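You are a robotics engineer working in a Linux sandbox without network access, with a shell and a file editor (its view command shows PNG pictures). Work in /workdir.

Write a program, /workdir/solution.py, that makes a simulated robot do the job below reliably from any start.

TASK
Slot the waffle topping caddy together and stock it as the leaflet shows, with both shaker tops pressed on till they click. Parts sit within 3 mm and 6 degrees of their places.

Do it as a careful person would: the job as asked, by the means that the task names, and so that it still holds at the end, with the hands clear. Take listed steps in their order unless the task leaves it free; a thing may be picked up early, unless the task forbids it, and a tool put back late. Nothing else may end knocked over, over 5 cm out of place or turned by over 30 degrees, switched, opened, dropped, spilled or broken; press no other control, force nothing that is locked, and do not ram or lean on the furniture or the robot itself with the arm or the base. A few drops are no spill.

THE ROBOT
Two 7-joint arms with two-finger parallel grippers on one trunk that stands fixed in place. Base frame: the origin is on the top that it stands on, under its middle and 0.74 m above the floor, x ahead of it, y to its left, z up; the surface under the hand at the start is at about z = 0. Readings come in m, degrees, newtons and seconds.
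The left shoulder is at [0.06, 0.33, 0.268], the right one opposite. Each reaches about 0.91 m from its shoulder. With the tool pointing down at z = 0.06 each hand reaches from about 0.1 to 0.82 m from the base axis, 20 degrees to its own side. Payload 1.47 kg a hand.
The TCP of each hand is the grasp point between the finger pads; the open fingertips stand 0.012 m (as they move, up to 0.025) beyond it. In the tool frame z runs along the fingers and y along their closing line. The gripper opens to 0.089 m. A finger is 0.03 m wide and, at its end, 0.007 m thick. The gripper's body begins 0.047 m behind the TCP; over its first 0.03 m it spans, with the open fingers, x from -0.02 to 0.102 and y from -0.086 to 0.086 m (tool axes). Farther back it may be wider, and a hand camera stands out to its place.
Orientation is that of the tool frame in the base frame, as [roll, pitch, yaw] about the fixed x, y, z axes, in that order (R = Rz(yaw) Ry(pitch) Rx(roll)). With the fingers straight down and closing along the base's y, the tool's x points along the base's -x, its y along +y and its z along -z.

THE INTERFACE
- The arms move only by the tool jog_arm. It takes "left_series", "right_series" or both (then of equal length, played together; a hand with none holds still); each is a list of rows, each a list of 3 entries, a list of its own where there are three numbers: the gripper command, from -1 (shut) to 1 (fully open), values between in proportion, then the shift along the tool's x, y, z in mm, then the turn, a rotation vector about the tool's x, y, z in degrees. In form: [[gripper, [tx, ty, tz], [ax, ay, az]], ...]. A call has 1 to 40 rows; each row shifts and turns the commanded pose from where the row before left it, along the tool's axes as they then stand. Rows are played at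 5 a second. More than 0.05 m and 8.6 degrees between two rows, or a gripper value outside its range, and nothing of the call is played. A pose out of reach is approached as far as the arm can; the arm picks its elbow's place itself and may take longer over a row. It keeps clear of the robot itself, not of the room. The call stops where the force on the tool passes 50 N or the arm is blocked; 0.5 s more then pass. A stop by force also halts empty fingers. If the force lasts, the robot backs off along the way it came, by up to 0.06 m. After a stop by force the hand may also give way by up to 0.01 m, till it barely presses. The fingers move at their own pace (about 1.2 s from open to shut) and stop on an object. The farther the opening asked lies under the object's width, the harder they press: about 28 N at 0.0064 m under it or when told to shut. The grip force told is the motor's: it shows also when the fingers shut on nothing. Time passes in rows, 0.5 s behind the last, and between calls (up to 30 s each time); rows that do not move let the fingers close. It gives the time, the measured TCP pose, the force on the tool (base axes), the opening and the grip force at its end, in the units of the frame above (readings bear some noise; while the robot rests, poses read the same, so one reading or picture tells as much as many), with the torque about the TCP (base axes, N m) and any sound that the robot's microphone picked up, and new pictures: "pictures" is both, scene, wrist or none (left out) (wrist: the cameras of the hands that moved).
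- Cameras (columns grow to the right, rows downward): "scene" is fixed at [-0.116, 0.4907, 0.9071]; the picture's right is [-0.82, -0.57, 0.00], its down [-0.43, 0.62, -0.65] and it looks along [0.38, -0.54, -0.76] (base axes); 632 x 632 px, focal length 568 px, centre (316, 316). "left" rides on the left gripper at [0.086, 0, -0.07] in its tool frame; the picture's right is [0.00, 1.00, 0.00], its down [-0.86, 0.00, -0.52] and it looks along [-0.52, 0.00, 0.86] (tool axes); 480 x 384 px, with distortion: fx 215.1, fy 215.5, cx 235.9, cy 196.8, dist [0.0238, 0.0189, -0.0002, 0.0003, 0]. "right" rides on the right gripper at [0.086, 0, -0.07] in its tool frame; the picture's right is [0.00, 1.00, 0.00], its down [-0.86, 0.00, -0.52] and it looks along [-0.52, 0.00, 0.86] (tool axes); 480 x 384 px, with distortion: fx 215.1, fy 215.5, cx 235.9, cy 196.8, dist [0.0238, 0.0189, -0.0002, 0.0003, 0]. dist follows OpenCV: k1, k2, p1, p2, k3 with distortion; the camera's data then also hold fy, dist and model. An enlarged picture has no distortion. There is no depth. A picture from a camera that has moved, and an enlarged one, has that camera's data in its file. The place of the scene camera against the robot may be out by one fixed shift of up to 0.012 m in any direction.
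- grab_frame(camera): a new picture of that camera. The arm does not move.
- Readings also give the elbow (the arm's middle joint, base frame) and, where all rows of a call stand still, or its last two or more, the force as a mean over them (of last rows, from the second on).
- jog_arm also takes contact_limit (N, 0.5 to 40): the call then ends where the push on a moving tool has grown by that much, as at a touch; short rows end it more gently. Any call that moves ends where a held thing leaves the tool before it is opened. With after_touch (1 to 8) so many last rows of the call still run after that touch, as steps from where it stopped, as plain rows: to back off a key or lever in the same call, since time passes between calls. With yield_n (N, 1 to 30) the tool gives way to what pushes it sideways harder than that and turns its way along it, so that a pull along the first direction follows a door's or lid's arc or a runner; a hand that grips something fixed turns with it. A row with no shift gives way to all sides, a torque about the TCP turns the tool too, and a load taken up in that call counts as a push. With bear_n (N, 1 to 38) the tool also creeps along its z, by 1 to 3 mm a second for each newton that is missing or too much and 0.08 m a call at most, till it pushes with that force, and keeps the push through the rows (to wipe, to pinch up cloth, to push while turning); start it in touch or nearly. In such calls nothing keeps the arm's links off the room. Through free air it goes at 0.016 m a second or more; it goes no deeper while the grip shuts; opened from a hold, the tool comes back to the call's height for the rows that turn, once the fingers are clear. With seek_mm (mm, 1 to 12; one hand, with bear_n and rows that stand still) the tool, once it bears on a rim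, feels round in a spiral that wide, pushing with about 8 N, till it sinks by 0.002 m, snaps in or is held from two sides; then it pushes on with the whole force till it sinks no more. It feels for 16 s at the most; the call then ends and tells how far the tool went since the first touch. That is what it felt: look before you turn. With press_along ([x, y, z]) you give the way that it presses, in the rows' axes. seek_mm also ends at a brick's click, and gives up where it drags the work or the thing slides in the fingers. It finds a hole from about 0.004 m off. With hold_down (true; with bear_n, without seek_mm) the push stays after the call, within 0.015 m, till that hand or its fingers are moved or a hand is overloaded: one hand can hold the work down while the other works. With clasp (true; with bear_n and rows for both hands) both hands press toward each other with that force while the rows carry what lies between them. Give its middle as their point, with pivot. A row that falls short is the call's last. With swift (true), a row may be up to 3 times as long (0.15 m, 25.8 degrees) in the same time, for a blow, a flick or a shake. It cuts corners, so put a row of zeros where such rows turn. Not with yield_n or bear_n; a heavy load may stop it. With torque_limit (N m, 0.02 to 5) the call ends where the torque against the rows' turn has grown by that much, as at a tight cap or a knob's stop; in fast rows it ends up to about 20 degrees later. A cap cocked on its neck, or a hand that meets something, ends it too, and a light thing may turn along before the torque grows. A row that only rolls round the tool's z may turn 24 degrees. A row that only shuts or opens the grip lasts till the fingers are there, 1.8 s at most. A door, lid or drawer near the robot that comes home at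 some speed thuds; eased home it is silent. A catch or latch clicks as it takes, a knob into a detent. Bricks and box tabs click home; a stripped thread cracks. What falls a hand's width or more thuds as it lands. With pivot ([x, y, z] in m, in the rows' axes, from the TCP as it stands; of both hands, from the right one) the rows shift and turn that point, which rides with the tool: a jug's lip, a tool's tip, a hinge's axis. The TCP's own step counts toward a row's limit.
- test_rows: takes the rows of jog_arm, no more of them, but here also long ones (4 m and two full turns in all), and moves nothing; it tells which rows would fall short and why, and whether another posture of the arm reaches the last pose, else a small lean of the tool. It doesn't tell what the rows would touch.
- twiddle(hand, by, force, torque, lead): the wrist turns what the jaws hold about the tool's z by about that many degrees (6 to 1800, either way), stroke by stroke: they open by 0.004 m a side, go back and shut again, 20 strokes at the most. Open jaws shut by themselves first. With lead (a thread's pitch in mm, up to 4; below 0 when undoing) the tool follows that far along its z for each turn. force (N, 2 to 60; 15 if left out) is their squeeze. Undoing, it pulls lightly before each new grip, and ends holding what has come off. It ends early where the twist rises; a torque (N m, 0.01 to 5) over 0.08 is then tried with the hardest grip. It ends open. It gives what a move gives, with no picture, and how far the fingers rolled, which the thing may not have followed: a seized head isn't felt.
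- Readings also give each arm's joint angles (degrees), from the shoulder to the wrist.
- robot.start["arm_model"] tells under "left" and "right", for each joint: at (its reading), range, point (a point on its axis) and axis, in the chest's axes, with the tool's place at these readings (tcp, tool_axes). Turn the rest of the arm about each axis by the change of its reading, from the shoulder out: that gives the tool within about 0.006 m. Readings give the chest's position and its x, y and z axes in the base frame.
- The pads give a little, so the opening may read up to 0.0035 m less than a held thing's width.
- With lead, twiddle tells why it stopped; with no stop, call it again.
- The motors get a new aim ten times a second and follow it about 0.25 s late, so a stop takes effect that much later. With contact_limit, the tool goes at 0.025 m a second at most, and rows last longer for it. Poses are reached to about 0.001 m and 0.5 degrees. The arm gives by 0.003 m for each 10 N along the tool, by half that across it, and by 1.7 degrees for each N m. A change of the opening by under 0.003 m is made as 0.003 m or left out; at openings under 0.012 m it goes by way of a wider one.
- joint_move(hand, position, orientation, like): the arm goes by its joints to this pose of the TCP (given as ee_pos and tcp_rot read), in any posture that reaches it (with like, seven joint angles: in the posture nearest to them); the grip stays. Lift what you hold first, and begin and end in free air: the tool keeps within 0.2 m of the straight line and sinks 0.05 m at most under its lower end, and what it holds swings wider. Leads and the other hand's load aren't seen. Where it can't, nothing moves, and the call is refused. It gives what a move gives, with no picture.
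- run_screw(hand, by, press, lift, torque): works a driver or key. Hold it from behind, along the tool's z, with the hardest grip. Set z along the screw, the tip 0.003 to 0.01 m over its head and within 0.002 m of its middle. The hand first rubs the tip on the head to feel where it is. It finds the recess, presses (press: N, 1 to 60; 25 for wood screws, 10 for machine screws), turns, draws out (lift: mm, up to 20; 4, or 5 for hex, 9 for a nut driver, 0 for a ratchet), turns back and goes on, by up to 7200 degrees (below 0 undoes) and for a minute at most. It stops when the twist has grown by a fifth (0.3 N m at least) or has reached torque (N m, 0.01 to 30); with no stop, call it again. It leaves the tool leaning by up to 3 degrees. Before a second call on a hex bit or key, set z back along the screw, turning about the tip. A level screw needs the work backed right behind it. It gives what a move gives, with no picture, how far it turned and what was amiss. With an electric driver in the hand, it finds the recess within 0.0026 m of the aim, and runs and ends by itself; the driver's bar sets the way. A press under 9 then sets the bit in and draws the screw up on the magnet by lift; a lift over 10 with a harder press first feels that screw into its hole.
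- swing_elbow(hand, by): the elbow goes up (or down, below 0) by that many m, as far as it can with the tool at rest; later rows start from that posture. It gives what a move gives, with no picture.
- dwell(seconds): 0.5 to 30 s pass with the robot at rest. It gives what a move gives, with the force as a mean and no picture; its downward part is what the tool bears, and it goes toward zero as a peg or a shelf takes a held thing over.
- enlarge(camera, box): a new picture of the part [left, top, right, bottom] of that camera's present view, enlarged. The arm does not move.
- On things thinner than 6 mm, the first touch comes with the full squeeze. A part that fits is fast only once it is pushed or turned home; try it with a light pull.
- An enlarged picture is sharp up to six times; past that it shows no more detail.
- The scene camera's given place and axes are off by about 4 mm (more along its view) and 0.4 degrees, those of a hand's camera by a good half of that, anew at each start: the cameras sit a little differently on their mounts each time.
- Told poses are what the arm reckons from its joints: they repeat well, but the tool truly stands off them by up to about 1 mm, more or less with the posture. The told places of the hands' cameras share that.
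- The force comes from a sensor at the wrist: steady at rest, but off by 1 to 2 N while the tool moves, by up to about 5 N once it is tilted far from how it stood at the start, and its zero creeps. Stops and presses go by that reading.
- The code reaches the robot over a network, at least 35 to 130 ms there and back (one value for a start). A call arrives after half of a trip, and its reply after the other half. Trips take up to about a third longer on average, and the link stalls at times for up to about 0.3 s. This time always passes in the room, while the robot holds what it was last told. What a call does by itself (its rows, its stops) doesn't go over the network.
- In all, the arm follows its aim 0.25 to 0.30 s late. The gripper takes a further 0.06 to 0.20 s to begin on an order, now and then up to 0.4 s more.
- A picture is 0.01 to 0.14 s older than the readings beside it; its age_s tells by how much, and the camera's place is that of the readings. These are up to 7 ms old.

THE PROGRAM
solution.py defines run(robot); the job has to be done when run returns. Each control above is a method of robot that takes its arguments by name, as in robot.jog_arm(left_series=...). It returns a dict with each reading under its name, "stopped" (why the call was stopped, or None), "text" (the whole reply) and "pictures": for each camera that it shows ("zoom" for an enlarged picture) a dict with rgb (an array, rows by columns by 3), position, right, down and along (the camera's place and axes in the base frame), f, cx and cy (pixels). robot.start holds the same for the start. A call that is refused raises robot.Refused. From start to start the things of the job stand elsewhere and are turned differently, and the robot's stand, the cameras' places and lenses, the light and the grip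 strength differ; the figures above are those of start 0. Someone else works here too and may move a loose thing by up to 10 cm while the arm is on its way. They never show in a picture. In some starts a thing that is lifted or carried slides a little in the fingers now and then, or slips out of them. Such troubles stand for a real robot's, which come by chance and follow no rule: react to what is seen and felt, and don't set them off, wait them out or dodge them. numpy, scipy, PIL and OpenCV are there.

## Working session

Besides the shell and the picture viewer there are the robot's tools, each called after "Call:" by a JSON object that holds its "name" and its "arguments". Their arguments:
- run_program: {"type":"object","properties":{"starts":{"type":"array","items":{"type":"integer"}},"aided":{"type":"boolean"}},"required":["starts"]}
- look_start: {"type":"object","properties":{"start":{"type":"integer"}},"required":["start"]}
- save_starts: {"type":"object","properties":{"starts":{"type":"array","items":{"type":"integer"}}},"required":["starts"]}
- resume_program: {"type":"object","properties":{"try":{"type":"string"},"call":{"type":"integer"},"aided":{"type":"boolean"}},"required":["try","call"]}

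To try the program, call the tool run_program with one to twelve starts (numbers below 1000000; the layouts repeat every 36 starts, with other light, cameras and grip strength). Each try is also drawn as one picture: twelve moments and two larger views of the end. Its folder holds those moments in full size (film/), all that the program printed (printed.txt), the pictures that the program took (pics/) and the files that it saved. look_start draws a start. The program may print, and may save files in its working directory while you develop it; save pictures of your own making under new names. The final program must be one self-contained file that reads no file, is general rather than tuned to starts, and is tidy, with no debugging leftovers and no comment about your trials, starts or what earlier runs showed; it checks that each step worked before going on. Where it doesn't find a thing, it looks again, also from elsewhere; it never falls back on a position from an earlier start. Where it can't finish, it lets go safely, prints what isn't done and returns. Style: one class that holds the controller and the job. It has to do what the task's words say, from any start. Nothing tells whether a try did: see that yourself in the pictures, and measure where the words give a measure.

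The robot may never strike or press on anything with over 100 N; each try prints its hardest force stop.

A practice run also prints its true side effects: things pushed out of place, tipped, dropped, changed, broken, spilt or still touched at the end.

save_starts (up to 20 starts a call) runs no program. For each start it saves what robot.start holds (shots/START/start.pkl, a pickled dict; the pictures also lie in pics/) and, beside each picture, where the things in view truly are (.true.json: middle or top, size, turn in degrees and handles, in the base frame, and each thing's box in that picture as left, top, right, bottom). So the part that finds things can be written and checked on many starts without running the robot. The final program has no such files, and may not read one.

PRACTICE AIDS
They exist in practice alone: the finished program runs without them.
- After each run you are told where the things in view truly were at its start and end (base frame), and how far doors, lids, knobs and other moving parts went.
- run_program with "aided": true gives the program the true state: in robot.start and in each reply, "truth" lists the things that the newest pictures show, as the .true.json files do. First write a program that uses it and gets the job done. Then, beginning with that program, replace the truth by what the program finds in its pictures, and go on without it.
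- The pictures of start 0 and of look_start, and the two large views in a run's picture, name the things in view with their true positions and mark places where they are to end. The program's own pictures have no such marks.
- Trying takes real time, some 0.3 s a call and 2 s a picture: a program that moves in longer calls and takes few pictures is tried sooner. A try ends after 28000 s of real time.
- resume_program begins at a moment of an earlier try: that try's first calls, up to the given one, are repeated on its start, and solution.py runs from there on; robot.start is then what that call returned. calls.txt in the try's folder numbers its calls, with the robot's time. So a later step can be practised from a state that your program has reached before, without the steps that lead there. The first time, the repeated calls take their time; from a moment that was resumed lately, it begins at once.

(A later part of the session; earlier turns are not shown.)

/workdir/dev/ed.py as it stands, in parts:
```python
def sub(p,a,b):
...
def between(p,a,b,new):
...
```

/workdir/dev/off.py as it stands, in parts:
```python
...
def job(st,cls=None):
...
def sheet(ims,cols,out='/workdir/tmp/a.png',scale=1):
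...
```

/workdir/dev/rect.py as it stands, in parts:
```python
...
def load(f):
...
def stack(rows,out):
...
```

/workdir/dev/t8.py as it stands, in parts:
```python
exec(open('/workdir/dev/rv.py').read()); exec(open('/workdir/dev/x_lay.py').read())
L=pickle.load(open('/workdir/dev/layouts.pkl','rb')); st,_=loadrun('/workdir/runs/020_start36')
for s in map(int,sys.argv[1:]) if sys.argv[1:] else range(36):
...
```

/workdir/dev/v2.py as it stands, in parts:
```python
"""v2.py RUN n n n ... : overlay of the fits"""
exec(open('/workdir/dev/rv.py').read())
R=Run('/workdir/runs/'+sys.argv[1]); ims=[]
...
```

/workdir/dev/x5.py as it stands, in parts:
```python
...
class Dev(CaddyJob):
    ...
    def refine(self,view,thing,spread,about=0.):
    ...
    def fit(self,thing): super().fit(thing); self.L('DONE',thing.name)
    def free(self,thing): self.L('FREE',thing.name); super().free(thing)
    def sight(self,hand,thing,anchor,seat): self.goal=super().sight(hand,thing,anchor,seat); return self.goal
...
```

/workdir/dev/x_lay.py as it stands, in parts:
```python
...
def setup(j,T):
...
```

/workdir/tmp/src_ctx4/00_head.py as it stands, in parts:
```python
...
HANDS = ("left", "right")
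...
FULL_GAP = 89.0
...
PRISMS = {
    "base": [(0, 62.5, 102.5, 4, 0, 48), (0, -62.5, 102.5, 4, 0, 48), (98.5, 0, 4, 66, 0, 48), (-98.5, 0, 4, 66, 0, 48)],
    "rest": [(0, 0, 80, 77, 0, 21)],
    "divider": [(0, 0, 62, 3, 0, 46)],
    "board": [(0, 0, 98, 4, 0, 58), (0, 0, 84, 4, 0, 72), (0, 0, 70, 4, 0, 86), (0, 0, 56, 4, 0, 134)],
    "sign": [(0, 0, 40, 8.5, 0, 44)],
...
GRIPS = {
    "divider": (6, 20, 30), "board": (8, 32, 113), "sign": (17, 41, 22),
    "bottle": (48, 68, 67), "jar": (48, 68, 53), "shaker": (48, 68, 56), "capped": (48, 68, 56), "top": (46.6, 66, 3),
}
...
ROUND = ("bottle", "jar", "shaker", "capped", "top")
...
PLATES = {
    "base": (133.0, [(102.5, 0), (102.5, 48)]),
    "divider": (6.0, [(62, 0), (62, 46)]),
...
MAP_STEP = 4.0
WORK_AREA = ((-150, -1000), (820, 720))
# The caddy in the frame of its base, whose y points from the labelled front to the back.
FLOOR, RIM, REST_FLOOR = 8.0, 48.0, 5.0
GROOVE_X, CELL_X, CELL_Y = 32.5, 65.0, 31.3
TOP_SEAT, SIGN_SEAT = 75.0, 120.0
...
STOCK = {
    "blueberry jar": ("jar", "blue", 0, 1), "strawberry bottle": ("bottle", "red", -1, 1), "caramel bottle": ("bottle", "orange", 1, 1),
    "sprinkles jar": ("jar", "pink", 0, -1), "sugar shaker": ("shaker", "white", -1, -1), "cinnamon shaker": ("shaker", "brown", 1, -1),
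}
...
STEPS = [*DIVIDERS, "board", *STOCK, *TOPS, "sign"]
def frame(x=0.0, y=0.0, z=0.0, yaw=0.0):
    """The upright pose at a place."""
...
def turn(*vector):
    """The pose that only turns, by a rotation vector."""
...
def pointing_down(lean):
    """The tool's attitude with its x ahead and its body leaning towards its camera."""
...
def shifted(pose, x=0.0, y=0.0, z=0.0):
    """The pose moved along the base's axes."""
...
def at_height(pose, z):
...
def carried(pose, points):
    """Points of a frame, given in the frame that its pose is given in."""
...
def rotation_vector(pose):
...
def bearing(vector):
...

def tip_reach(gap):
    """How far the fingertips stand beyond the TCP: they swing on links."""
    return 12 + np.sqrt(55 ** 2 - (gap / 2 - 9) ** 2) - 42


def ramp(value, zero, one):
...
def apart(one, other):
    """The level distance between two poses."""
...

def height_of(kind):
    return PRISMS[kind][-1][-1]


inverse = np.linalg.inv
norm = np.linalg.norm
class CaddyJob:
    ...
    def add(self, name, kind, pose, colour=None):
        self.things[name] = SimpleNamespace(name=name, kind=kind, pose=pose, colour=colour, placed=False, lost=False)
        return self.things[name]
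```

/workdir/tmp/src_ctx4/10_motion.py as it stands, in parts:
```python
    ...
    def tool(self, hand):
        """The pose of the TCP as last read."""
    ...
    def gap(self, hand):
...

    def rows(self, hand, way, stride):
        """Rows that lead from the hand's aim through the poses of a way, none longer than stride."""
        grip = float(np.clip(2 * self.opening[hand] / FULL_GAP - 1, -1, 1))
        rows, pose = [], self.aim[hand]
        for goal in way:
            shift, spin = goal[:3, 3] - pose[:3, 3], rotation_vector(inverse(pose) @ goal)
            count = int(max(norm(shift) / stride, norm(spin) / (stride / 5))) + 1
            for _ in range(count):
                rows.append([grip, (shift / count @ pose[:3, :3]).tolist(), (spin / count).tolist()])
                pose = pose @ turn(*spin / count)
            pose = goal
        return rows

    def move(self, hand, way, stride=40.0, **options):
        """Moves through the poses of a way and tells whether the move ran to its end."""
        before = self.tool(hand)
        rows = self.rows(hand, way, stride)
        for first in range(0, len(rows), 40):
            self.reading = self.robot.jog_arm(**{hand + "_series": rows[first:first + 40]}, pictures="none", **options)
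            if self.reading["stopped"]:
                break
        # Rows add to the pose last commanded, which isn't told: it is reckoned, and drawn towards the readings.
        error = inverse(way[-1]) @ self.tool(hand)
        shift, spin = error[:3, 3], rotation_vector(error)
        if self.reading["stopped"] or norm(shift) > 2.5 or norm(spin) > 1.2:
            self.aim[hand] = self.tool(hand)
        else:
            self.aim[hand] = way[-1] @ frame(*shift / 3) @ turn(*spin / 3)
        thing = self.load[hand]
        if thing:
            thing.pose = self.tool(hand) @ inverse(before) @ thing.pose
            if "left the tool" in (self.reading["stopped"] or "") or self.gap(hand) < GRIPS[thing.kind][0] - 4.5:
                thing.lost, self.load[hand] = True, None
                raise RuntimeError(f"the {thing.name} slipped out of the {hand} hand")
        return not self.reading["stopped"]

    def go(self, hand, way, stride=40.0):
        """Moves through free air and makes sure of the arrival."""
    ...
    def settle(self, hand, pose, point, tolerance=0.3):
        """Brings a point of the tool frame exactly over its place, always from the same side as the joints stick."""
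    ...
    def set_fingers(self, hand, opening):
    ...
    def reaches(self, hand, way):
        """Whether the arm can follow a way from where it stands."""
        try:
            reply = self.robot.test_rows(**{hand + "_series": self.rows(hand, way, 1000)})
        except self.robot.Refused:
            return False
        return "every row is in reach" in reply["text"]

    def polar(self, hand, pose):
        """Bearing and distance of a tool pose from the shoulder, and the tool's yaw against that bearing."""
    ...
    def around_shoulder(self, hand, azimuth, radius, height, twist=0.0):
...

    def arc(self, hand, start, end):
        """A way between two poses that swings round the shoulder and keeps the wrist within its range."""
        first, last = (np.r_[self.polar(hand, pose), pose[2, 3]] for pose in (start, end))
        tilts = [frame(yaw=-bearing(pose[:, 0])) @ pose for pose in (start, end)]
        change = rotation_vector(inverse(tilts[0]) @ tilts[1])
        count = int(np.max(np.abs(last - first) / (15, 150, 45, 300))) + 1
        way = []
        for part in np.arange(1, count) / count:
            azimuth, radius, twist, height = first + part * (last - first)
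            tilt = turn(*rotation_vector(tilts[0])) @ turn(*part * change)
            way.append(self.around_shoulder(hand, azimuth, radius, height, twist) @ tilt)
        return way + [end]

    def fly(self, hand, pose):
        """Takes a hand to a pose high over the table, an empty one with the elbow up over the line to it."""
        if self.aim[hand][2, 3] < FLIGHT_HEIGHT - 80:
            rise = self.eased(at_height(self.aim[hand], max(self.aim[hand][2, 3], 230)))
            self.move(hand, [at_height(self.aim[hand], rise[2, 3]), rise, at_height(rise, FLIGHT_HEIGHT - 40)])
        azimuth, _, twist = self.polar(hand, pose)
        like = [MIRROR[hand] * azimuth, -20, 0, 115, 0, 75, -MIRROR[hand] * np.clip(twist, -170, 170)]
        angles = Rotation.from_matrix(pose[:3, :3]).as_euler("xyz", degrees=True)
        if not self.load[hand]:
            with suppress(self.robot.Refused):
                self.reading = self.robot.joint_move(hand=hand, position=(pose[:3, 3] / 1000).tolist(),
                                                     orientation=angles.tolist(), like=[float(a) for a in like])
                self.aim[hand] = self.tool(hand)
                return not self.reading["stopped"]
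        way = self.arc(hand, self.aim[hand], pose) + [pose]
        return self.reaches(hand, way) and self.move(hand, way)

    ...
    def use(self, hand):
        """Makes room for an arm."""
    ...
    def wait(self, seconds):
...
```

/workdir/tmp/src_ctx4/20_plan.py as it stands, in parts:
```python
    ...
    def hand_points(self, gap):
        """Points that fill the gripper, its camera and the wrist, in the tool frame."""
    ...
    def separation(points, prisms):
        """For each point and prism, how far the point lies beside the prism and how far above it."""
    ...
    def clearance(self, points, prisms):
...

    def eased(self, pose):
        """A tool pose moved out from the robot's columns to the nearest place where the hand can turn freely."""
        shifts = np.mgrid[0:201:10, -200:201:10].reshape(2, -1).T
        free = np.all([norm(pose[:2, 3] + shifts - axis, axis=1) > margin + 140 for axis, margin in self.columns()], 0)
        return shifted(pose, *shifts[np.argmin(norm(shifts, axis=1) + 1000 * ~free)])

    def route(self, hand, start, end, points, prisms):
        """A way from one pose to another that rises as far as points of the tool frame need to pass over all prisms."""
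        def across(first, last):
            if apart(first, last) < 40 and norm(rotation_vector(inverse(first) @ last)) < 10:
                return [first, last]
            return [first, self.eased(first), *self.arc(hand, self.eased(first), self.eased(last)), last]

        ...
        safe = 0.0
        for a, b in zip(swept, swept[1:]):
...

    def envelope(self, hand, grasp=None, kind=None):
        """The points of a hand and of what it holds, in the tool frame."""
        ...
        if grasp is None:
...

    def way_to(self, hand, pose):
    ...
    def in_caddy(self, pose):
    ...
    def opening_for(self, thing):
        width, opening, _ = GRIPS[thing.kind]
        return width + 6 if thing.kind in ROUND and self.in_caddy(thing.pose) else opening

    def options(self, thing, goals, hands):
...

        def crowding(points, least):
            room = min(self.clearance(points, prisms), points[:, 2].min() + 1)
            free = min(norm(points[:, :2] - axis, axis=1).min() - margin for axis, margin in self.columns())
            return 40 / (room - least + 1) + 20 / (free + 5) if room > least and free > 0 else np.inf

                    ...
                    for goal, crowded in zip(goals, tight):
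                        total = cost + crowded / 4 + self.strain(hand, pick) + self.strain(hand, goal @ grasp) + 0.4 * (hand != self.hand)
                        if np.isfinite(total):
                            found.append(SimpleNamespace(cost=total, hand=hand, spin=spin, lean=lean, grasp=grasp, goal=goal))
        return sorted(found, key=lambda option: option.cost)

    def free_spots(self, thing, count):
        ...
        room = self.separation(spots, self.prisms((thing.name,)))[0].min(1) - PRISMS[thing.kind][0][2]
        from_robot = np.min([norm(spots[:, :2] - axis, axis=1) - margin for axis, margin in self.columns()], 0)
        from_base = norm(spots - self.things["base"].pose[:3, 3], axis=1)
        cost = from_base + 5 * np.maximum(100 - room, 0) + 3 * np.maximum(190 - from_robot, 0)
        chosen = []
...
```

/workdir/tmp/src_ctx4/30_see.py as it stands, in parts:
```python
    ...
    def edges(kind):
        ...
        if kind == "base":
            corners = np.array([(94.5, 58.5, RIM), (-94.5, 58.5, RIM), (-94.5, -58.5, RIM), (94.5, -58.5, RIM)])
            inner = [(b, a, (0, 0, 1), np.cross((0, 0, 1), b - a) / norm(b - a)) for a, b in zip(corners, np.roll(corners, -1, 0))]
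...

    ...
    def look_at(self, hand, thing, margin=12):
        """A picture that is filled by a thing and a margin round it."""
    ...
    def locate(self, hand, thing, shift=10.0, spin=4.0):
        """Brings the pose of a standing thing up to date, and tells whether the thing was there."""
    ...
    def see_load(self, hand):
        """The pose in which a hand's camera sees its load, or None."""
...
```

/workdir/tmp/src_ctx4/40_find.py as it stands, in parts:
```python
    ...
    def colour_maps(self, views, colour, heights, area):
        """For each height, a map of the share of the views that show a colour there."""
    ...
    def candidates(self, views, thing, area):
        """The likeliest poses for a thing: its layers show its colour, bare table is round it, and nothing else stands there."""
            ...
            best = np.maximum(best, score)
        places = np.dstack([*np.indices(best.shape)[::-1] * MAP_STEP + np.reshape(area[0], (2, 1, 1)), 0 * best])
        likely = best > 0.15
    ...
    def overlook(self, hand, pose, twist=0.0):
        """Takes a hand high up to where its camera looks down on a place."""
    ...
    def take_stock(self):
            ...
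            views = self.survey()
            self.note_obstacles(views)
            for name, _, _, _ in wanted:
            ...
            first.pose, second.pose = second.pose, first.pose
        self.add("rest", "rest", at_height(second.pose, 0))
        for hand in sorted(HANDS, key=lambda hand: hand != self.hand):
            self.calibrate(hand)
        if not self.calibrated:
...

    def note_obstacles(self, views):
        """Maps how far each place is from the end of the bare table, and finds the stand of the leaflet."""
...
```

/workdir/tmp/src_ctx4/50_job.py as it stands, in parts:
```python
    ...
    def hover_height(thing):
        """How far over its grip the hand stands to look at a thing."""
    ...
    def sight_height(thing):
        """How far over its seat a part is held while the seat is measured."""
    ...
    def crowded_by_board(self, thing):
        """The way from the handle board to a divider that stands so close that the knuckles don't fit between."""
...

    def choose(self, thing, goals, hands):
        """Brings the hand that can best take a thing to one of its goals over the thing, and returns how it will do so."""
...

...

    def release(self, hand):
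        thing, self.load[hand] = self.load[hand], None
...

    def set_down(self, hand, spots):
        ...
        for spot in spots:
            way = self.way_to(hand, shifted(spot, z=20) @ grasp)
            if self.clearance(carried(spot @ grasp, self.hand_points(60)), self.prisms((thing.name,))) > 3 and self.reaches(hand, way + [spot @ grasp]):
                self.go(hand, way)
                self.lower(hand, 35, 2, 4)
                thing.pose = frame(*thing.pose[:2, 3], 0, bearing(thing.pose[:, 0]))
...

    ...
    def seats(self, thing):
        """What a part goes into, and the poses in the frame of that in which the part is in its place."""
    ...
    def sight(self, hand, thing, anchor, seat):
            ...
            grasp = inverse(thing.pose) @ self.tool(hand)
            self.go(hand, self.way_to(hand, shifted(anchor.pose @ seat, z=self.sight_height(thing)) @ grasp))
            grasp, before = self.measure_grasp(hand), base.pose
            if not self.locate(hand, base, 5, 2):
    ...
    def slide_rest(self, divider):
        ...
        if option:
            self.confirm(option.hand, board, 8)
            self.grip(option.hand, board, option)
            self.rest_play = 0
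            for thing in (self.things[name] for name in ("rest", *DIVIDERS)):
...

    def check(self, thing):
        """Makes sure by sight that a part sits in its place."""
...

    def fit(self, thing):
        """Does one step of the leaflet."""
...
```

View /workdir/runs/022_start41/film.png

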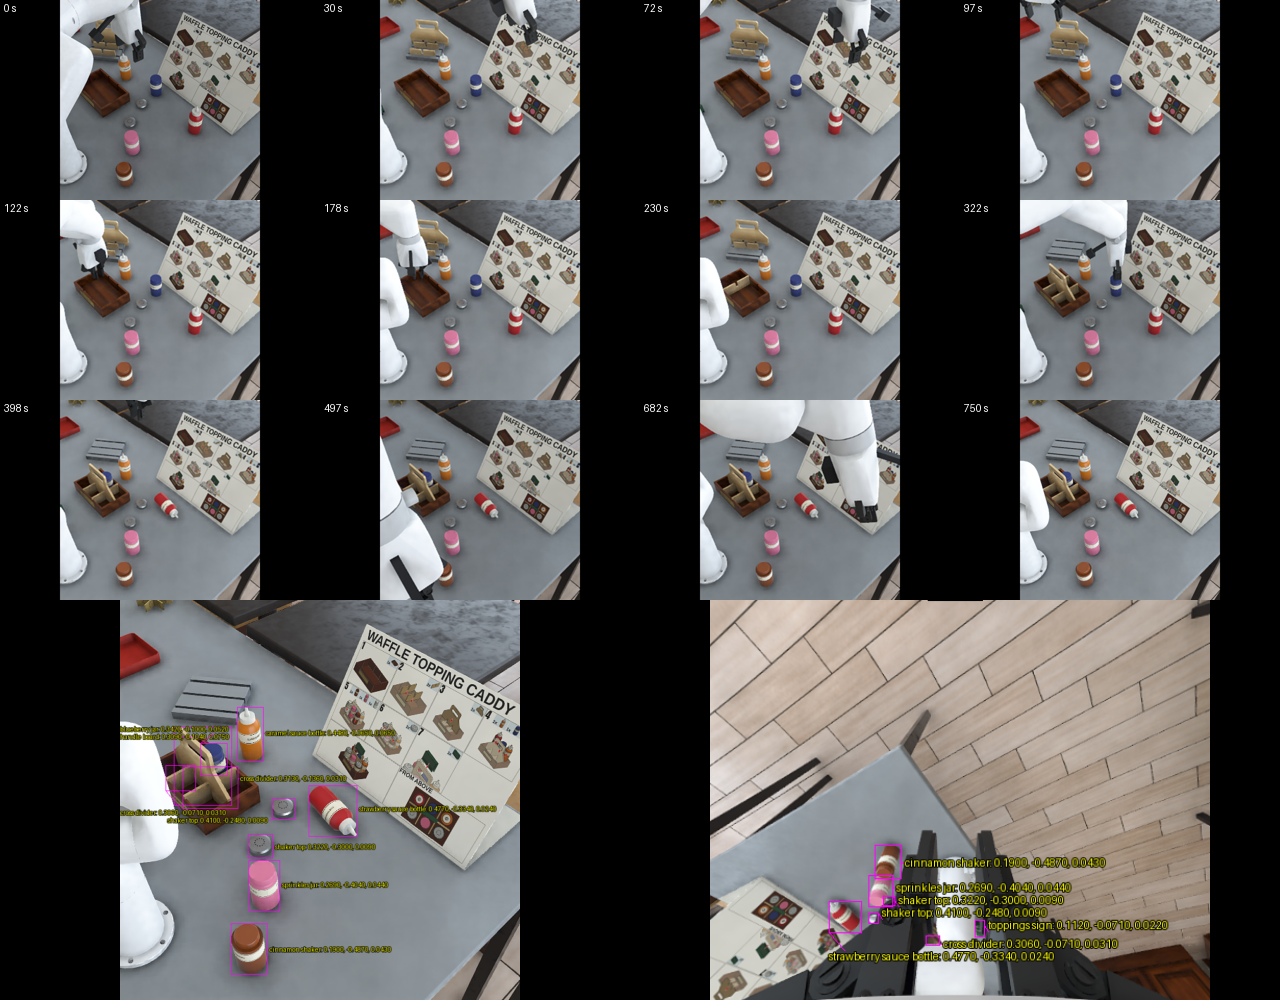

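```bash
cd /workdir && python - <<'E'
exec(open('dev/ed.py').read())
# dimensions
sub('00_head.py','"base": (133.0, [(102.5, 0), (102.5, 48)]),','"base": (133.7, [(102.85, 0), (102.85, 48)]),')
sub('00_head.py','FLOOR, RIM, REST_FLOOR = 8.0, 48.0, 5.0','FLOOR, RIM, REST_FLOOR = 8.0, 48.0, 5.0\nINNER_X, INNER_Y = 94.8, 58.8')
sub('30_see.py','corners = np.array([(94.5, 58.5, RIM), (-94.5, 58.5, RIM), (-94.5, -58.5, RIM), (94.5, -58.5, RIM)])',
 'corners = np.array([(x * INNER_X, y * INNER_Y, RIM) for x, y in ((1, 1), (-1, 1), (-1, -1), (1, -1))])')
# reach test: at most 40 rows
sub('10_motion.py','''        try:
            reply = self.robot.test_rows(**{hand + "_series": self.rows(hand, way, 1000)})''','''        try:
            reply = self.robot.test_rows(**{hand + "_series": self.rows(hand, way[:-1:len(way) // 36 + 1] + way[-1:], 1000)})''')
# planning
between('20_plan.py','    def route(self','    def envelope(','''    def heights_needed(self, poses, points, prisms, margin):
        """How high each of some tool poses has to be for points of the tool frame to pass over the table and all prisms."""
        heights = []
        for pose in poses:
            swept = carried(at_height(pose, 0), points)
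            beside, above = self.separation(swept, prisms)
            heights.append(margin - np.min(above[beside < margin], initial=swept[:, 2].min()))
        return np.array(heights)

    def route(self, hand, start, end, points, prisms):
        """A way from one pose to another that rises as far as points of the tool frame need to pass over all prisms."""
        def across(first, last):
            if apart(first, last) < 40 and norm(rotation_vector(inverse(first) @ last)) < 10:
                return [first, last]
            return [first, self.eased(first), *self.arc(hand, self.eased(first), self.eased(last)), last]

        level = across(at_height(start, 0), at_height(end, 0))
        safe = self.heights_needed(subdivided(level, 20), points, prisms, 18 if len(level) > 2 else 2).max()
        return across(*(at_height(pose, max(safe, pose[2, 3])) for pose in (start, end))) + [end]

    def low_ways(self, hand, end):
        """Ways that keep a load low and over bare table, where a fall does least harm; the best first."""
        start, thing = self.aim[hand], self.load[hand]
        points, prisms = self.envelope(hand), self.prisms((thing.name,))
        part = np.linspace(0, 1, 61)
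        bends = np.r_[0, np.outer((110, 280), np.exp(1j * np.radians(np.arange(0, 360, 45)))).ravel()]
        first, last = (pose[:2, 3] @ (1, 1j) for pose in (start, end))
        curves = first + part * (last - first) + 3 * part * (1 - part) * ((1 - part) * bends[:, None, None] + part * bends[:, None])
        curves = np.stack([curves.real, curves.imag, 0 * curves.real], -1).reshape(-1, len(part), 3)
        spots = curves.reshape(-1, 3)
        room = np.minimum(self.separation(spots, prisms)[0].min(1), self.table_room(spots)) - max(PRISMS[thing.kind][0][2:5])
        harm = 1 + 4 * ramp(room, 40, -10) + 8 * ramp(self.column_room(spots), 130, 60)
        lengths = np.cumsum(norm(np.diff(curves, axis=1, prepend=curves[:, :1]), axis=2), 1)
        risks = np.sum(harm.reshape(lengths.shape) * np.gradient(lengths, axis=1), 1)
        found = []
        for index in np.argsort(risks)[:10]:
            length, azimuth = lengths[index, -1], self.polar(hand, end)[0]
            count = int(length / 24 + abs(self.polar(hand, start)[2] - self.polar(hand, end)[2]) / 12) * 2 + 3
            marks = np.linspace(0, length, count)
            places = np.transpose([np.interp(marks, lengths[index], curves[index, :, axis]) for axis in (0, 1)])
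            poses = [self.blend(hand, start, end, part, place) for part, place in zip(np.linspace(0, 1, count), places)]
            if min(self.column_room(carried(pose, points)).min() for pose in poses[1:-1]) > 5:
                needed = self.heights_needed(poses, points, prisms, 12)
                heights = np.max(needed - 1.5 * np.maximum(np.abs(marks - marks[:, None]) - 14, 0), 1)
                way = [at_height(pose, height) for pose, height in zip(poses, heights)][::2]
                found.append((risks[index] + length * heights.mean() / 30, [way[0], *way, end]))
        return [way for _, way in sorted(found, key=lambda pair: pair[0])]

    def carry(self, hand, pose):
        """Takes a load to a pose."""
        ways = self.low_ways(hand, pose)[:4] if apart(pose, self.aim[hand]) > 40 else []
        self.go(hand, next((way for way in ways if self.reaches(hand, way)), None) or self.way_to(hand, pose), 32)

''')
sub('20_plan.py','length, azimuth = lengths[index, -1], self.polar(hand, end)[0]','length = lengths[index, -1]')
between('20_plan.py','    def eased(','    def heights_needed','''    def column_room(self, points):
        return np.min([norm(points[:, :2] - axis, axis=1) - margin for axis, margin in self.columns()], 0)

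    def table_room(self, points):
        """How far points lie from the table's edges and from things that have no part in the job."""
        cells = np.rint((points[:, :2] - WORK_AREA[0]) / MAP_STEP).astype(int)
        columns, rows = np.clip(cells, 0, np.array(self.bare_table.shape[::-1]) - 1).T
        return self.bare_table[rows, columns]

    def eased(self, pose):
        """A tool pose moved out from the robot's columns to the nearest place where the hand can turn freely."""
        shifts = np.mgrid[0:201:10, -200:201:10].reshape(2, -1).T
        free = self.column_room(pose[:2, 3] + shifts) > 140
        return shifted(pose, *shifts[np.argmin(norm(shifts, axis=1) + 1000 * ~free)])

''')
sub('20_plan.py','free = min(norm(points[:, :2] - axis, axis=1).min() - margin for axis, margin in self.columns())','free = self.column_room(points).min()')
sub('20_plan.py','''        from_robot = np.min([norm(spots[:, :2] - axis, axis=1) - margin for axis, margin in self.columns()], 0)
''','')
sub('20_plan.py','190 - from_robot','190 - self.column_room(spots)')
between('10_motion.py','    def arc(','    def fly(','''    def blend(self, hand, start, end, part, place=None):
        """The pose part of the way between two that swings round the shoulder and keeps the wrist within its range."""
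        first, last = (np.r_[self.polar(hand, pose), pose[2, 3]] for pose in (start, end))
        azimuth, radius, twist, height = first + part * (last - first)
        if place is not None:
            azimuth, radius, _ = self.polar(hand, frame(*place))
        tilts = [turn(*rotation_vector(frame(yaw=-bearing(pose[:, 0])) @ pose)) for pose in (start, end)]
        tilt = tilts[0] @ turn(*part * rotation_vector(inverse(tilts[0]) @ tilts[1]))
        return self.around_shoulder(hand, azimuth, radius, height, twist) @ tilt

    def arc(self, hand, start, end):
        count = int(np.max(np.abs(np.subtract(self.polar(hand, end), self.polar(hand, start))) / (15, 150, 45))) + 1
        return [self.blend(hand, start, end, part / count) for part in range(1, count)] + [end]

''')
between('10_motion.py','    def rows(','    def move(','''    def rows(self, hand, way, stride):
        """Rows that lead from the hand's aim through the poses of a way, none longer than stride."""
        grip = float(np.clip(2 * self.opening[hand] / FULL_GAP - 1, -1, 1))
        poses = subdivided([self.aim[hand], *way], stride)
        steps = [inverse(one) @ other for one, other in zip(poses, poses[1:])]
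        return [[grip, step[:3, 3].tolist(), rotation_vector(step).tolist()] for step in steps]

''')
sub('00_head.py','''def height_of(kind):''','''def subdivided(way, stride):
    """The poses of a way with more between them, so that no step is longer than stride or turns by over a fifth of it."""
    poses = way[:1]
    for one, other in zip(way, way[1:]):
        shift, spin = other[:3, 3] - one[:3, 3], rotation_vector(inverse(one) @ other)
        count = int(max(norm(shift), 5 * norm(spin)) / stride) + 1
        poses += [shifted(one, *shift * part / count) @ turn(*spin * part / count) for part in range(1, count + 1)]
    return poses


def height_of(kind):''')
# the bare table
between('40_find.py','    def note_obstacles(',None,'''    def find_leaflet(self, views):
        leaflet = self.things["leaflet"]
        for pose in self.candidates(views, leaflet, ((300, -1100), (1000, 500)))[:1]:
            leaflet.pose, leaflet.lost = pose, False

    def map_table(self, views):
        """Maps how far each place is from where the table ends or carries something that isn't part of the job."""
        table = self.colour_maps(views, "table", [0], WORK_AREA)[0] > 0.4
        beside, _ = self.separation(map_places(table.shape, WORK_AREA)[~table], self.prisms(("leaflet", "post", "left arm", "right arm")))
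        table[~table] = beside.min(1) < 60
        self.bare_table = MAP_STEP * cv2.distanceTransform(table.astype(np.uint8), cv2.DIST_L2, 5)
''')
sub('40_find.py','self.note_obstacles(views)','self.find_leaflet(views)')
sub('40_find.py','''        self.add("rest", "rest", at_height(second.pose, 0))
''','''        self.add("rest", "rest", at_height(second.pose, 0))
        self.map_table(views)
''')
sub('40_find.py','places = np.dstack([*np.indices(best.shape)[::-1] * MAP_STEP + np.reshape(area[0], (2, 1, 1)), 0 * best])','places = map_places(best.shape, area)')
sub('00_head.py','''def tip_reach(gap):''','''def map_places(shape, area):
    """The points of the table for which the cells of a map stand."""
    return np.dstack([*np.indices(shape)[::-1] * MAP_STEP + np.reshape(area[0], (2, 1, 1)), np.zeros(shape)])


def tip_reach(gap):''')
E
python dev/build.py; sed -n 1,29p dev/sv.py; ls runs | head -40; ls runs/008_* | head
```

```text
1367 lines
"""survey data sets: yields (tag, job, views, truth list)"""
from lay import truth as truth0
def alltruth(s,Ts):
    T=[]
    for t in [t for l in Ts for t in l]+truth0(s%36):
        if not any(u['name']==t['name'] and np.linalg.norm(np.subtract(u['centre'],t['centre']))<.01 for u in T): T.append(t)
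    return T
def surveysets(pat='017',old=True,n=12):
    for d in sorted(glob.glob(f'/workdir/runs/{pat}_start*')):
        if not os.path.exists(d+'/rec.pkl'): continue
        s=int(d.split('start')[1]); st,C=loadrun(d); j=job(st); V=[]; Ts=[]
        for c in C:
            if not isinstance(c[2],dict): continue
            if 'left_ee_pos' in c[2]: j.reading=c[2]
            if c[0]=='enlarge':
                V.append(j.view(c[1]['camera'],rgb(c[2]['pictures']['zoom']))); Ts.append(c[2].get('truth',[]))
                if len(V)==n: break
        yield d[-11:],j,V,alltruth(s,Ts)
    if old:
      for d in sorted(glob.glob('/workdir/runs/00[89]_start*')):
        s=int(d.split('start')[1]); log,am=pickle.load(open(d+'/log.pkl','rb')); log=[l for l in log if l[0]!='scene']
        if os.path.exists(f'/workdir/runs/017_start{s}'): continue
        st=pickle.load(open(f'/workdir/shots/{s%36}/start.pkl','rb'))
        for h in HANDS: st['pictures'][h]['rgb']=np.array(Image.open(f'{d}/pics/000_{h}.png').convert('RGB'))
        j=job(st); V=[]
        for h,r,p,t in log:
            p=dict(p); K=np.array([[p['f'],0,p['cx']-.5],[0,p['fy'],p['cy']-.5],[0,0,1]]); K2=K.copy(); K2[0,0]=K2[1,1]=p['f']*1.03
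            p['rgb']=cv2.undistort(np.asarray(p['rgb']),K,np.array(p['dist']),None,K2); p['f']*=1.03; j.reading=dict(st,**{k:v for k,v in r.items() if k!='pictures'}); V.append(j.view(h,p))
        yield d[-11:],j,V,alltruth(s,[l[3] or [] for l in log])
002_start1
004_start0
005_start0
006_start0
007_start1
008_start37
008_start53
009_start38
009_start40
009_start42
009_start43
009_start47
009_start51
009_start57
009_start58
009_start65
009_start70
010_start0
011_start0
012_start0
013_start0
014_start0
015_start0
016_start0
017_start37
017_start39
017_start42
017_start43
017_start46
017_start51
017_start58
017_start70
018_start0
019_start0
019_start38
019_start39
020_start36
020_start38
020_start39
020_start40
runs/008_start37:
calls.txt
film.png
log.pkl
printed.txt
solution.py

runs/008_start53:
calls.txt
film.png
```

```bash
cd /workdir && python - <<'E'
exec(open('dev/ed.py').read())
between('50_job.py','    def choose(','    def release(','''    def approach(self, thing, option):
        """The tool's poses for taking a thing: where it looks, the way near, the way down to the grip and the way out."""
        pick, away = thing.pose @ frame(yaw=option.spin) @ option.grasp, self.crowded_by_board(thing)
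        look = shifted(pick, z=self.hover_height(thing))
        if away is None:
            return SimpleNamespace(look=look, near=[shifted(look, z=-15)], down=[pick], out=[shifted(pick, z=12 + 2 * thing.pose[2, 3])])

        # Next to the handle board the tool comes tilted away from it, so that a knuckle passes the handle's bar.
        def tilted(angle, about):
            return frame(*about) @ turn(*np.cross((0, 0, 1), away) * angle) @ frame(*-about) @ pick

        steep, held = tilted(12, carried(pick, (0, 0, tip_reach(6))) + (0, 0, 8)), tilted(4, thing.pose[:3, 3])
        drawn = held @ frame(z=-20)
        return SimpleNamespace(look=shifted(look, z=70), near=[shifted(steep, *away * side + (0, 0, up)) for side, up in ((12, 80), (12, 22), (0, 21))],
                               down=[shifted(steep, z=5), held], out=[drawn, shifted(drawn, *away * 14 + (0, 0, 12)), shifted(pick, *away * 24 + (0, 0, 45))])

    def choose(self, thing, goals, hands):
        """Brings the hand that can best take a thing to one of its goals over the thing, and returns how it will do so."""
        options = self.options(thing, goals, hands)
        for hand in dict.fromkeys(option.hand for option in options):
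            own = [(option, self.approach(thing, option)) for option in options if option.hand == hand][:80]
            self.use(hand)
            self.overlook(hand, thing.pose, np.clip(self.polar(hand, own[0][1].look)[2], -120, 120))
            self.set_fingers(hand, self.opening_for(thing))
            takes = {}
            for option, poses in own:
                there, key = self.way_to(hand, poses.look), (option.spin, option.lean)
                taking = [*there, *poses.near, *poses.down, *poses.out]
                if key not in takes:
                    takes[key] = self.reaches(hand, taking)
                if not takes[key]:
                    continue
                over = shifted(option.goal, z=self.sight_height(thing)) @ option.grasp
                onward = self.route(hand, taking[-1], over, self.envelope(hand, option.grasp, thing.kind), self.prisms((thing.name,)))
                if self.reaches(hand, [*taking, *onward, option.goal @ option.grasp]):
                    self.go(hand, there)
                    return option
        return None

    def confirm(self, hand, thing, play):
        """Makes sure that a thing still stands within some play of where it was last seen."""
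        before = thing.pose
        thing.lost = not self.locate(hand, thing)
        if thing.lost or apart(thing.pose, before) > play:
            raise RuntimeError(f"the {thing.name} has moved")

    def grip(self, thing, option):
        """Shuts the fingers on a thing, coming from the place to look at it."""
        hand = option.hand
        self.confirm(hand, thing, 8)
        self.wait(1.5)
        self.confirm(hand, thing, 2.5)
        thing.tried.append((hand, option.lean))
        poses = self.approach(thing, option)
        self.go(hand, [*poses.near[:-1], shifted(poses.near[-1], z=4)], 15)
        self.settle(hand, poses.near[-1], np.array([0, 0, tip_reach(self.opening[hand])]), 0.8)
        if not self.move(hand, poses.down, 5, contact_limit=5) or norm(self.tool(hand)[:3, 3] - poses.down[-1][:3, 3]) > 3:
            self.move(hand, poses.near[::-1], 8)
            raise RuntimeError(f"the {hand} hand can't get to the {thing.name}")
        self.set_fingers(hand, 0)
        if abs(self.gap(hand) - GRIPS[thing.kind][0] + 1) > 3.2:
            raise RuntimeError(f"the {hand} hand missed the {thing.name}")
        centred = self.tool(hand) @ inverse(option.grasp)
        x, _, z = carried(inverse(centred), thing.pose[:3, 3])
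        thing.pose, thing.placed, self.load[hand] = centred @ frame(x, 0, z), False, thing
        # A squeezed thing looks displaced; by how much is seen while it still stands.
        seen = self.see_load(hand) if thing.kind in ROUND else None
        thing.distortion = np.eye(4) if seen is None else inverse(thing.pose) @ seen
        return poses.out

    def take(self, thing, goals, hands):
        """Picks a thing up so that it can be set at one of its goals, and returns how; None if no arm can do both."""
        option = self.choose(thing, goals, hands)
        if option:
            self.go(option.hand, self.grip(thing, option), 7)
        return option

''')
sub('50_job.py','''            self.confirm(option.hand, board, 8)
            self.grip(option.hand, board, option)
''','''            self.grip(board, option)
''')
sub('00_head.py','placed=False, lost=False)','placed=False, lost=False, tried=[])')
sub('20_plan.py',''' + 0.4 * (hand != self.hand)
''',''' + 0.4 * (hand != self.hand)
                        total += thing.tried.count((hand, lean)) ** 2
''')
sub('20_plan.py','''        return width + 6 if thing.kind in ROUND and self.in_caddy(thing.pose) else opening''','''        if self.crowded_by_board(thing) is not None:
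            return width + 9
        return width + 6 if thing.kind in ROUND and self.in_caddy(thing.pose) else opening''')
sub('50_job.py','''            way = self.way_to(hand, shifted(spot, z=20) @ grasp)
            if self.clearance(carried(spot @ grasp, self.hand_points(60)), self.prisms((thing.name,))) > 3 and self.reaches(hand, way + [spot @ grasp]):
                self.go(hand, way)
''','''            way = self.way_to(hand, shifted(spot, z=14) @ grasp)
            if self.clearance(carried(spot @ grasp, self.hand_points(60)), self.prisms((thing.name,))) > 3 and self.reaches(hand, way + [spot @ grasp]):
                self.carry(hand, way[-1])
''')
sub('50_job.py','''            self.go(hand, self.way_to(hand, shifted(anchor.pose @ seat, z=self.sight_height(thing)) @ grasp))
''','''            self.carry(hand, anchor.pose @ seat @ frame(10 * (thing.name in STOCK), 0, self.sight_height(thing)) @ grasp)
''')
between('50_job.py','    def check(','    def fit(','''    def peer_down(self, hand, thing):
        """Takes a hand's camera straight over a part of the caddy, if it gets there."""
        for twist in (0, 45, -45, 90, -90):
            pose = frame(yaw=bearing(self.aim[hand][:, 0]) + twist) @ pointing_down(-15)
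            pose = shifted(pose, *at_height(thing.pose, 305)[:3, 3] - (pose @ self.mount[hand])[:3, 3])
            way = self.way_to(hand, pose)
            if self.column_room(carried(pose, self.envelope(hand))).min() > 10 and self.reaches(hand, way):
                return self.go(hand, way)

    def check(self, thing):
        """Makes sure by sight that a part sits in its place."""
        loose = thing.name in (*STOCK, "sign")
        if loose:
            self.peer_down(self.hand, thing)
        self.locate(self.hand, self.things["base"], 4, 1.5)
        seat = thing.pose
        seen = self.locate(self.hand, thing, 5, 2)
        if not seen or apart(thing.pose, seat) > (min(1.5 + 0.3 * len(thing.tried), 2.6) if loose else 3.5):
            thing.placed, thing.lost = False, not seen
            raise RuntimeError(f"the {thing.name} isn't in its place")
        thing.pose = seat

''')
sub('dev/x5.py','''    def free(self,thing):''','''    def peer_down(self,hand,thing):
        self.L('OBLIQUE'); self.locate(hand,self.things['base'],4,1.5); self.refine(self.look_at(hand,thing,11),thing,(5,5,0,0,0,2*(thing.kind not in ROUND))); self.L('ABOVE'); super().peer_down(hand,thing)
    def low_ways(self,hand,end):
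        W=super().low_ways(hand,end); t=self.load[hand]; dz=t.pose[2,3]-self.tool(hand)[2,3]
        self.L('  LOW',len(W),[round(p[2,3]+dz) for p in W[0]] if W else ''); return W
    def free(self,thing):''')
E
cat > dev/t12.py <<'E'
"""low ways offline: t12.py layouts -> plan views"""
exec(open('/workdir/dev/rv.py').read()); exec(open('/workdir/dev/x_lay.py').read())
import time
L=pickle.load(open('/workdir/dev/layouts.pkl','rb')); st=pickle.load(open('/workdir/shots/0/start.pkl','rb')); ims=[]
for s in map(int,sys.argv[1:]):
    j=job(st); setup(j,L[s]); c=j.things['base'].pose[:2,3]; c=(250,c[1]-60); K=1.6
    T=np.zeros((431,243),np.uint8); T[20:420,40:200]=1; j.bare_table=4*cv2.distanceTransform(T,cv2.DIST_L2,5)
    y,x=np.mgrid[0:440,0:640]; P=np.c_[c[0]+(220-y.ravel())*K,c[1]+(320-x.ravel())*K,0*x.ravel()]
    pr=j.prisms(); b,a=j.separation(P,pr); h=np.max(np.where(b<0,pr[:,-1],0),1).reshape(x.shape)
    im=cv2.applyColorMap(np.clip(h*1.7+20*(h>0),0,255).astype(np.uint8),cv2.COLORMAP_VIRIDIS)[...,::-1].copy()
    hands=[h for h in HANDS if j.polar(h,j.things['base'].pose)[1]<640]; out=[]
    for name in STEPS:
        th=j.things[name]; anchor,seats=j.seats(th); O=j.options(th,[anchor.pose@x for x in seats],hands)
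        if O:
            o=O[0]; A=j.approach(th,o); j.aim[o.hand]=A.out[-1]; j.tool=lambda h:j.aim[h]; th.pose=A.out[-1]@inverse(o.grasp); j.load[o.hand]=th; th.width=getattr(o,'width',0); t=time.time()
            W=j.low_ways(o.hand,o.goal@frame(10*(name in STOCK),0,j.sight_height(th))@o.grasp); j.load[o.hand]=None
            if W:
                F=np.array([(p@inverse(o.grasp))[:3,3] for p in W[0]]); out.append(f"{name[:5]} {F[:,2].mean():.0f}/{F[:,2].max():.0f}")
                for p in F: cv2.circle(im,(int(320-(p[1]-c[1])/K),int(220-(p[0]-c[0])/K)),2,(255,255,255) if p[2]<25 else (255,160,0) if p[2]<75 else (255,0,0),-1)
            else: out.append(name+' NOLOW')
        th.pose=anchor.pose@seats[0]; th.placed=True
    print(s,round(time.time()-t,1),'; '.join(out))
    cv2.putText(im,str(s),(5,20),0,.7,(255,255,0),2); im[0]=255; im[:,0]=255; ims.append(im)
sheet(ims[:4],2)
E
python dev/t12.py 0 5 7 22 1 2 3 4 6 8 9 10
```

```text
0 0.2 first 50/60; secon 52/66; board 47/66; blueb 115/154; straw 69/154; caram 60/154; sprin 69/154; sugar 31/107; cinna 61/106; first 147/158; secon 60/158; sign 112/168
5 0.3 first 51/60; secon 50/66; board 58/104; blueb 40/66; straw 41/107; caram 41/66; sprin 75/154; sugar 43/66; cinna 30/66; first 76/158; secon 108/158; sign 85/168
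7 0.5 first 56/63; secon 57/66; board 60/66; blueb 44/78; straw 74/92; caram 35/66; sprin 55/154; sugar 96/154; cinna 67/154; first 76/158; secon 84/158
22 0.2 secon 93/151; board 49/66; blueb 40/66; straw 65/154; caram 45/154; sprin 104/154; sugar 96/154; cinna 143/154; first 65/158; secon 114/158; sign 83/168
1 0.3 first 62/103; secon 58/89; board 47/66; blueb 27/66; straw 30/107; caram 33/66; sprin 36/106; sugar 55/154; cinna 64/106; first 79/158; second shaker top NOLOW; sign 132/168
2 0.4 first 51/60; secon 54/66; board 48/66; blueb 29/66; straw 82/154; caram 40/154; sprin 69/154; sugar shaker NOLOW; cinna 91/154; first 109/158; secon 62/158; sign 58/168
3 0.2 first 91/151; secon 90/151; board 53/84; blueb 59/66; straw 65/107; caram 45/99; sprin 56/154; sugar 122/154; cinna 40/66; first 59/158; secon 57/158; sign 112/168
4 0.2 first 47/60; secon 51/66; board 51/66; blueb 42/66; straw 35/107; caram 25/66; sprin 81/154; sugar 76/154; cinna 44/66; first 51/158; secon 71/158; sign 94/168
6 0.4 first 63/103; secon 78/151; board 50/66; blueb 77/154; straw 49/66; caram 41/106; sprin 34/66; sugar 56/154; cinna 58/92; first 97/158; sign 72/168
8 0.4 first 57/75; secon 53/66; board 57/66; blueb 30/66; straw 29/66; caram 40/106; sprin 61/154; sugar 78/107; cinna 59/107; first 97/158; secon 51/158; sign 64/168
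9 0.3 first 56/60; secon 61/86; board 70/98; blueb 102/154; straw 63/154; caram 38/66; sprin 96/154; sugar 44/107; cinna 131/154; first 111/158; secon 65/158; sign 102/168
10 0.2 first 54/60; secon 57/66; board 52/66; blueb 48/66; straw 33/66; caram 42/66; sprin 38/66; sugar 52/154; cinna 31/78; first 91/158; secon 58/158; sign 108/168
```

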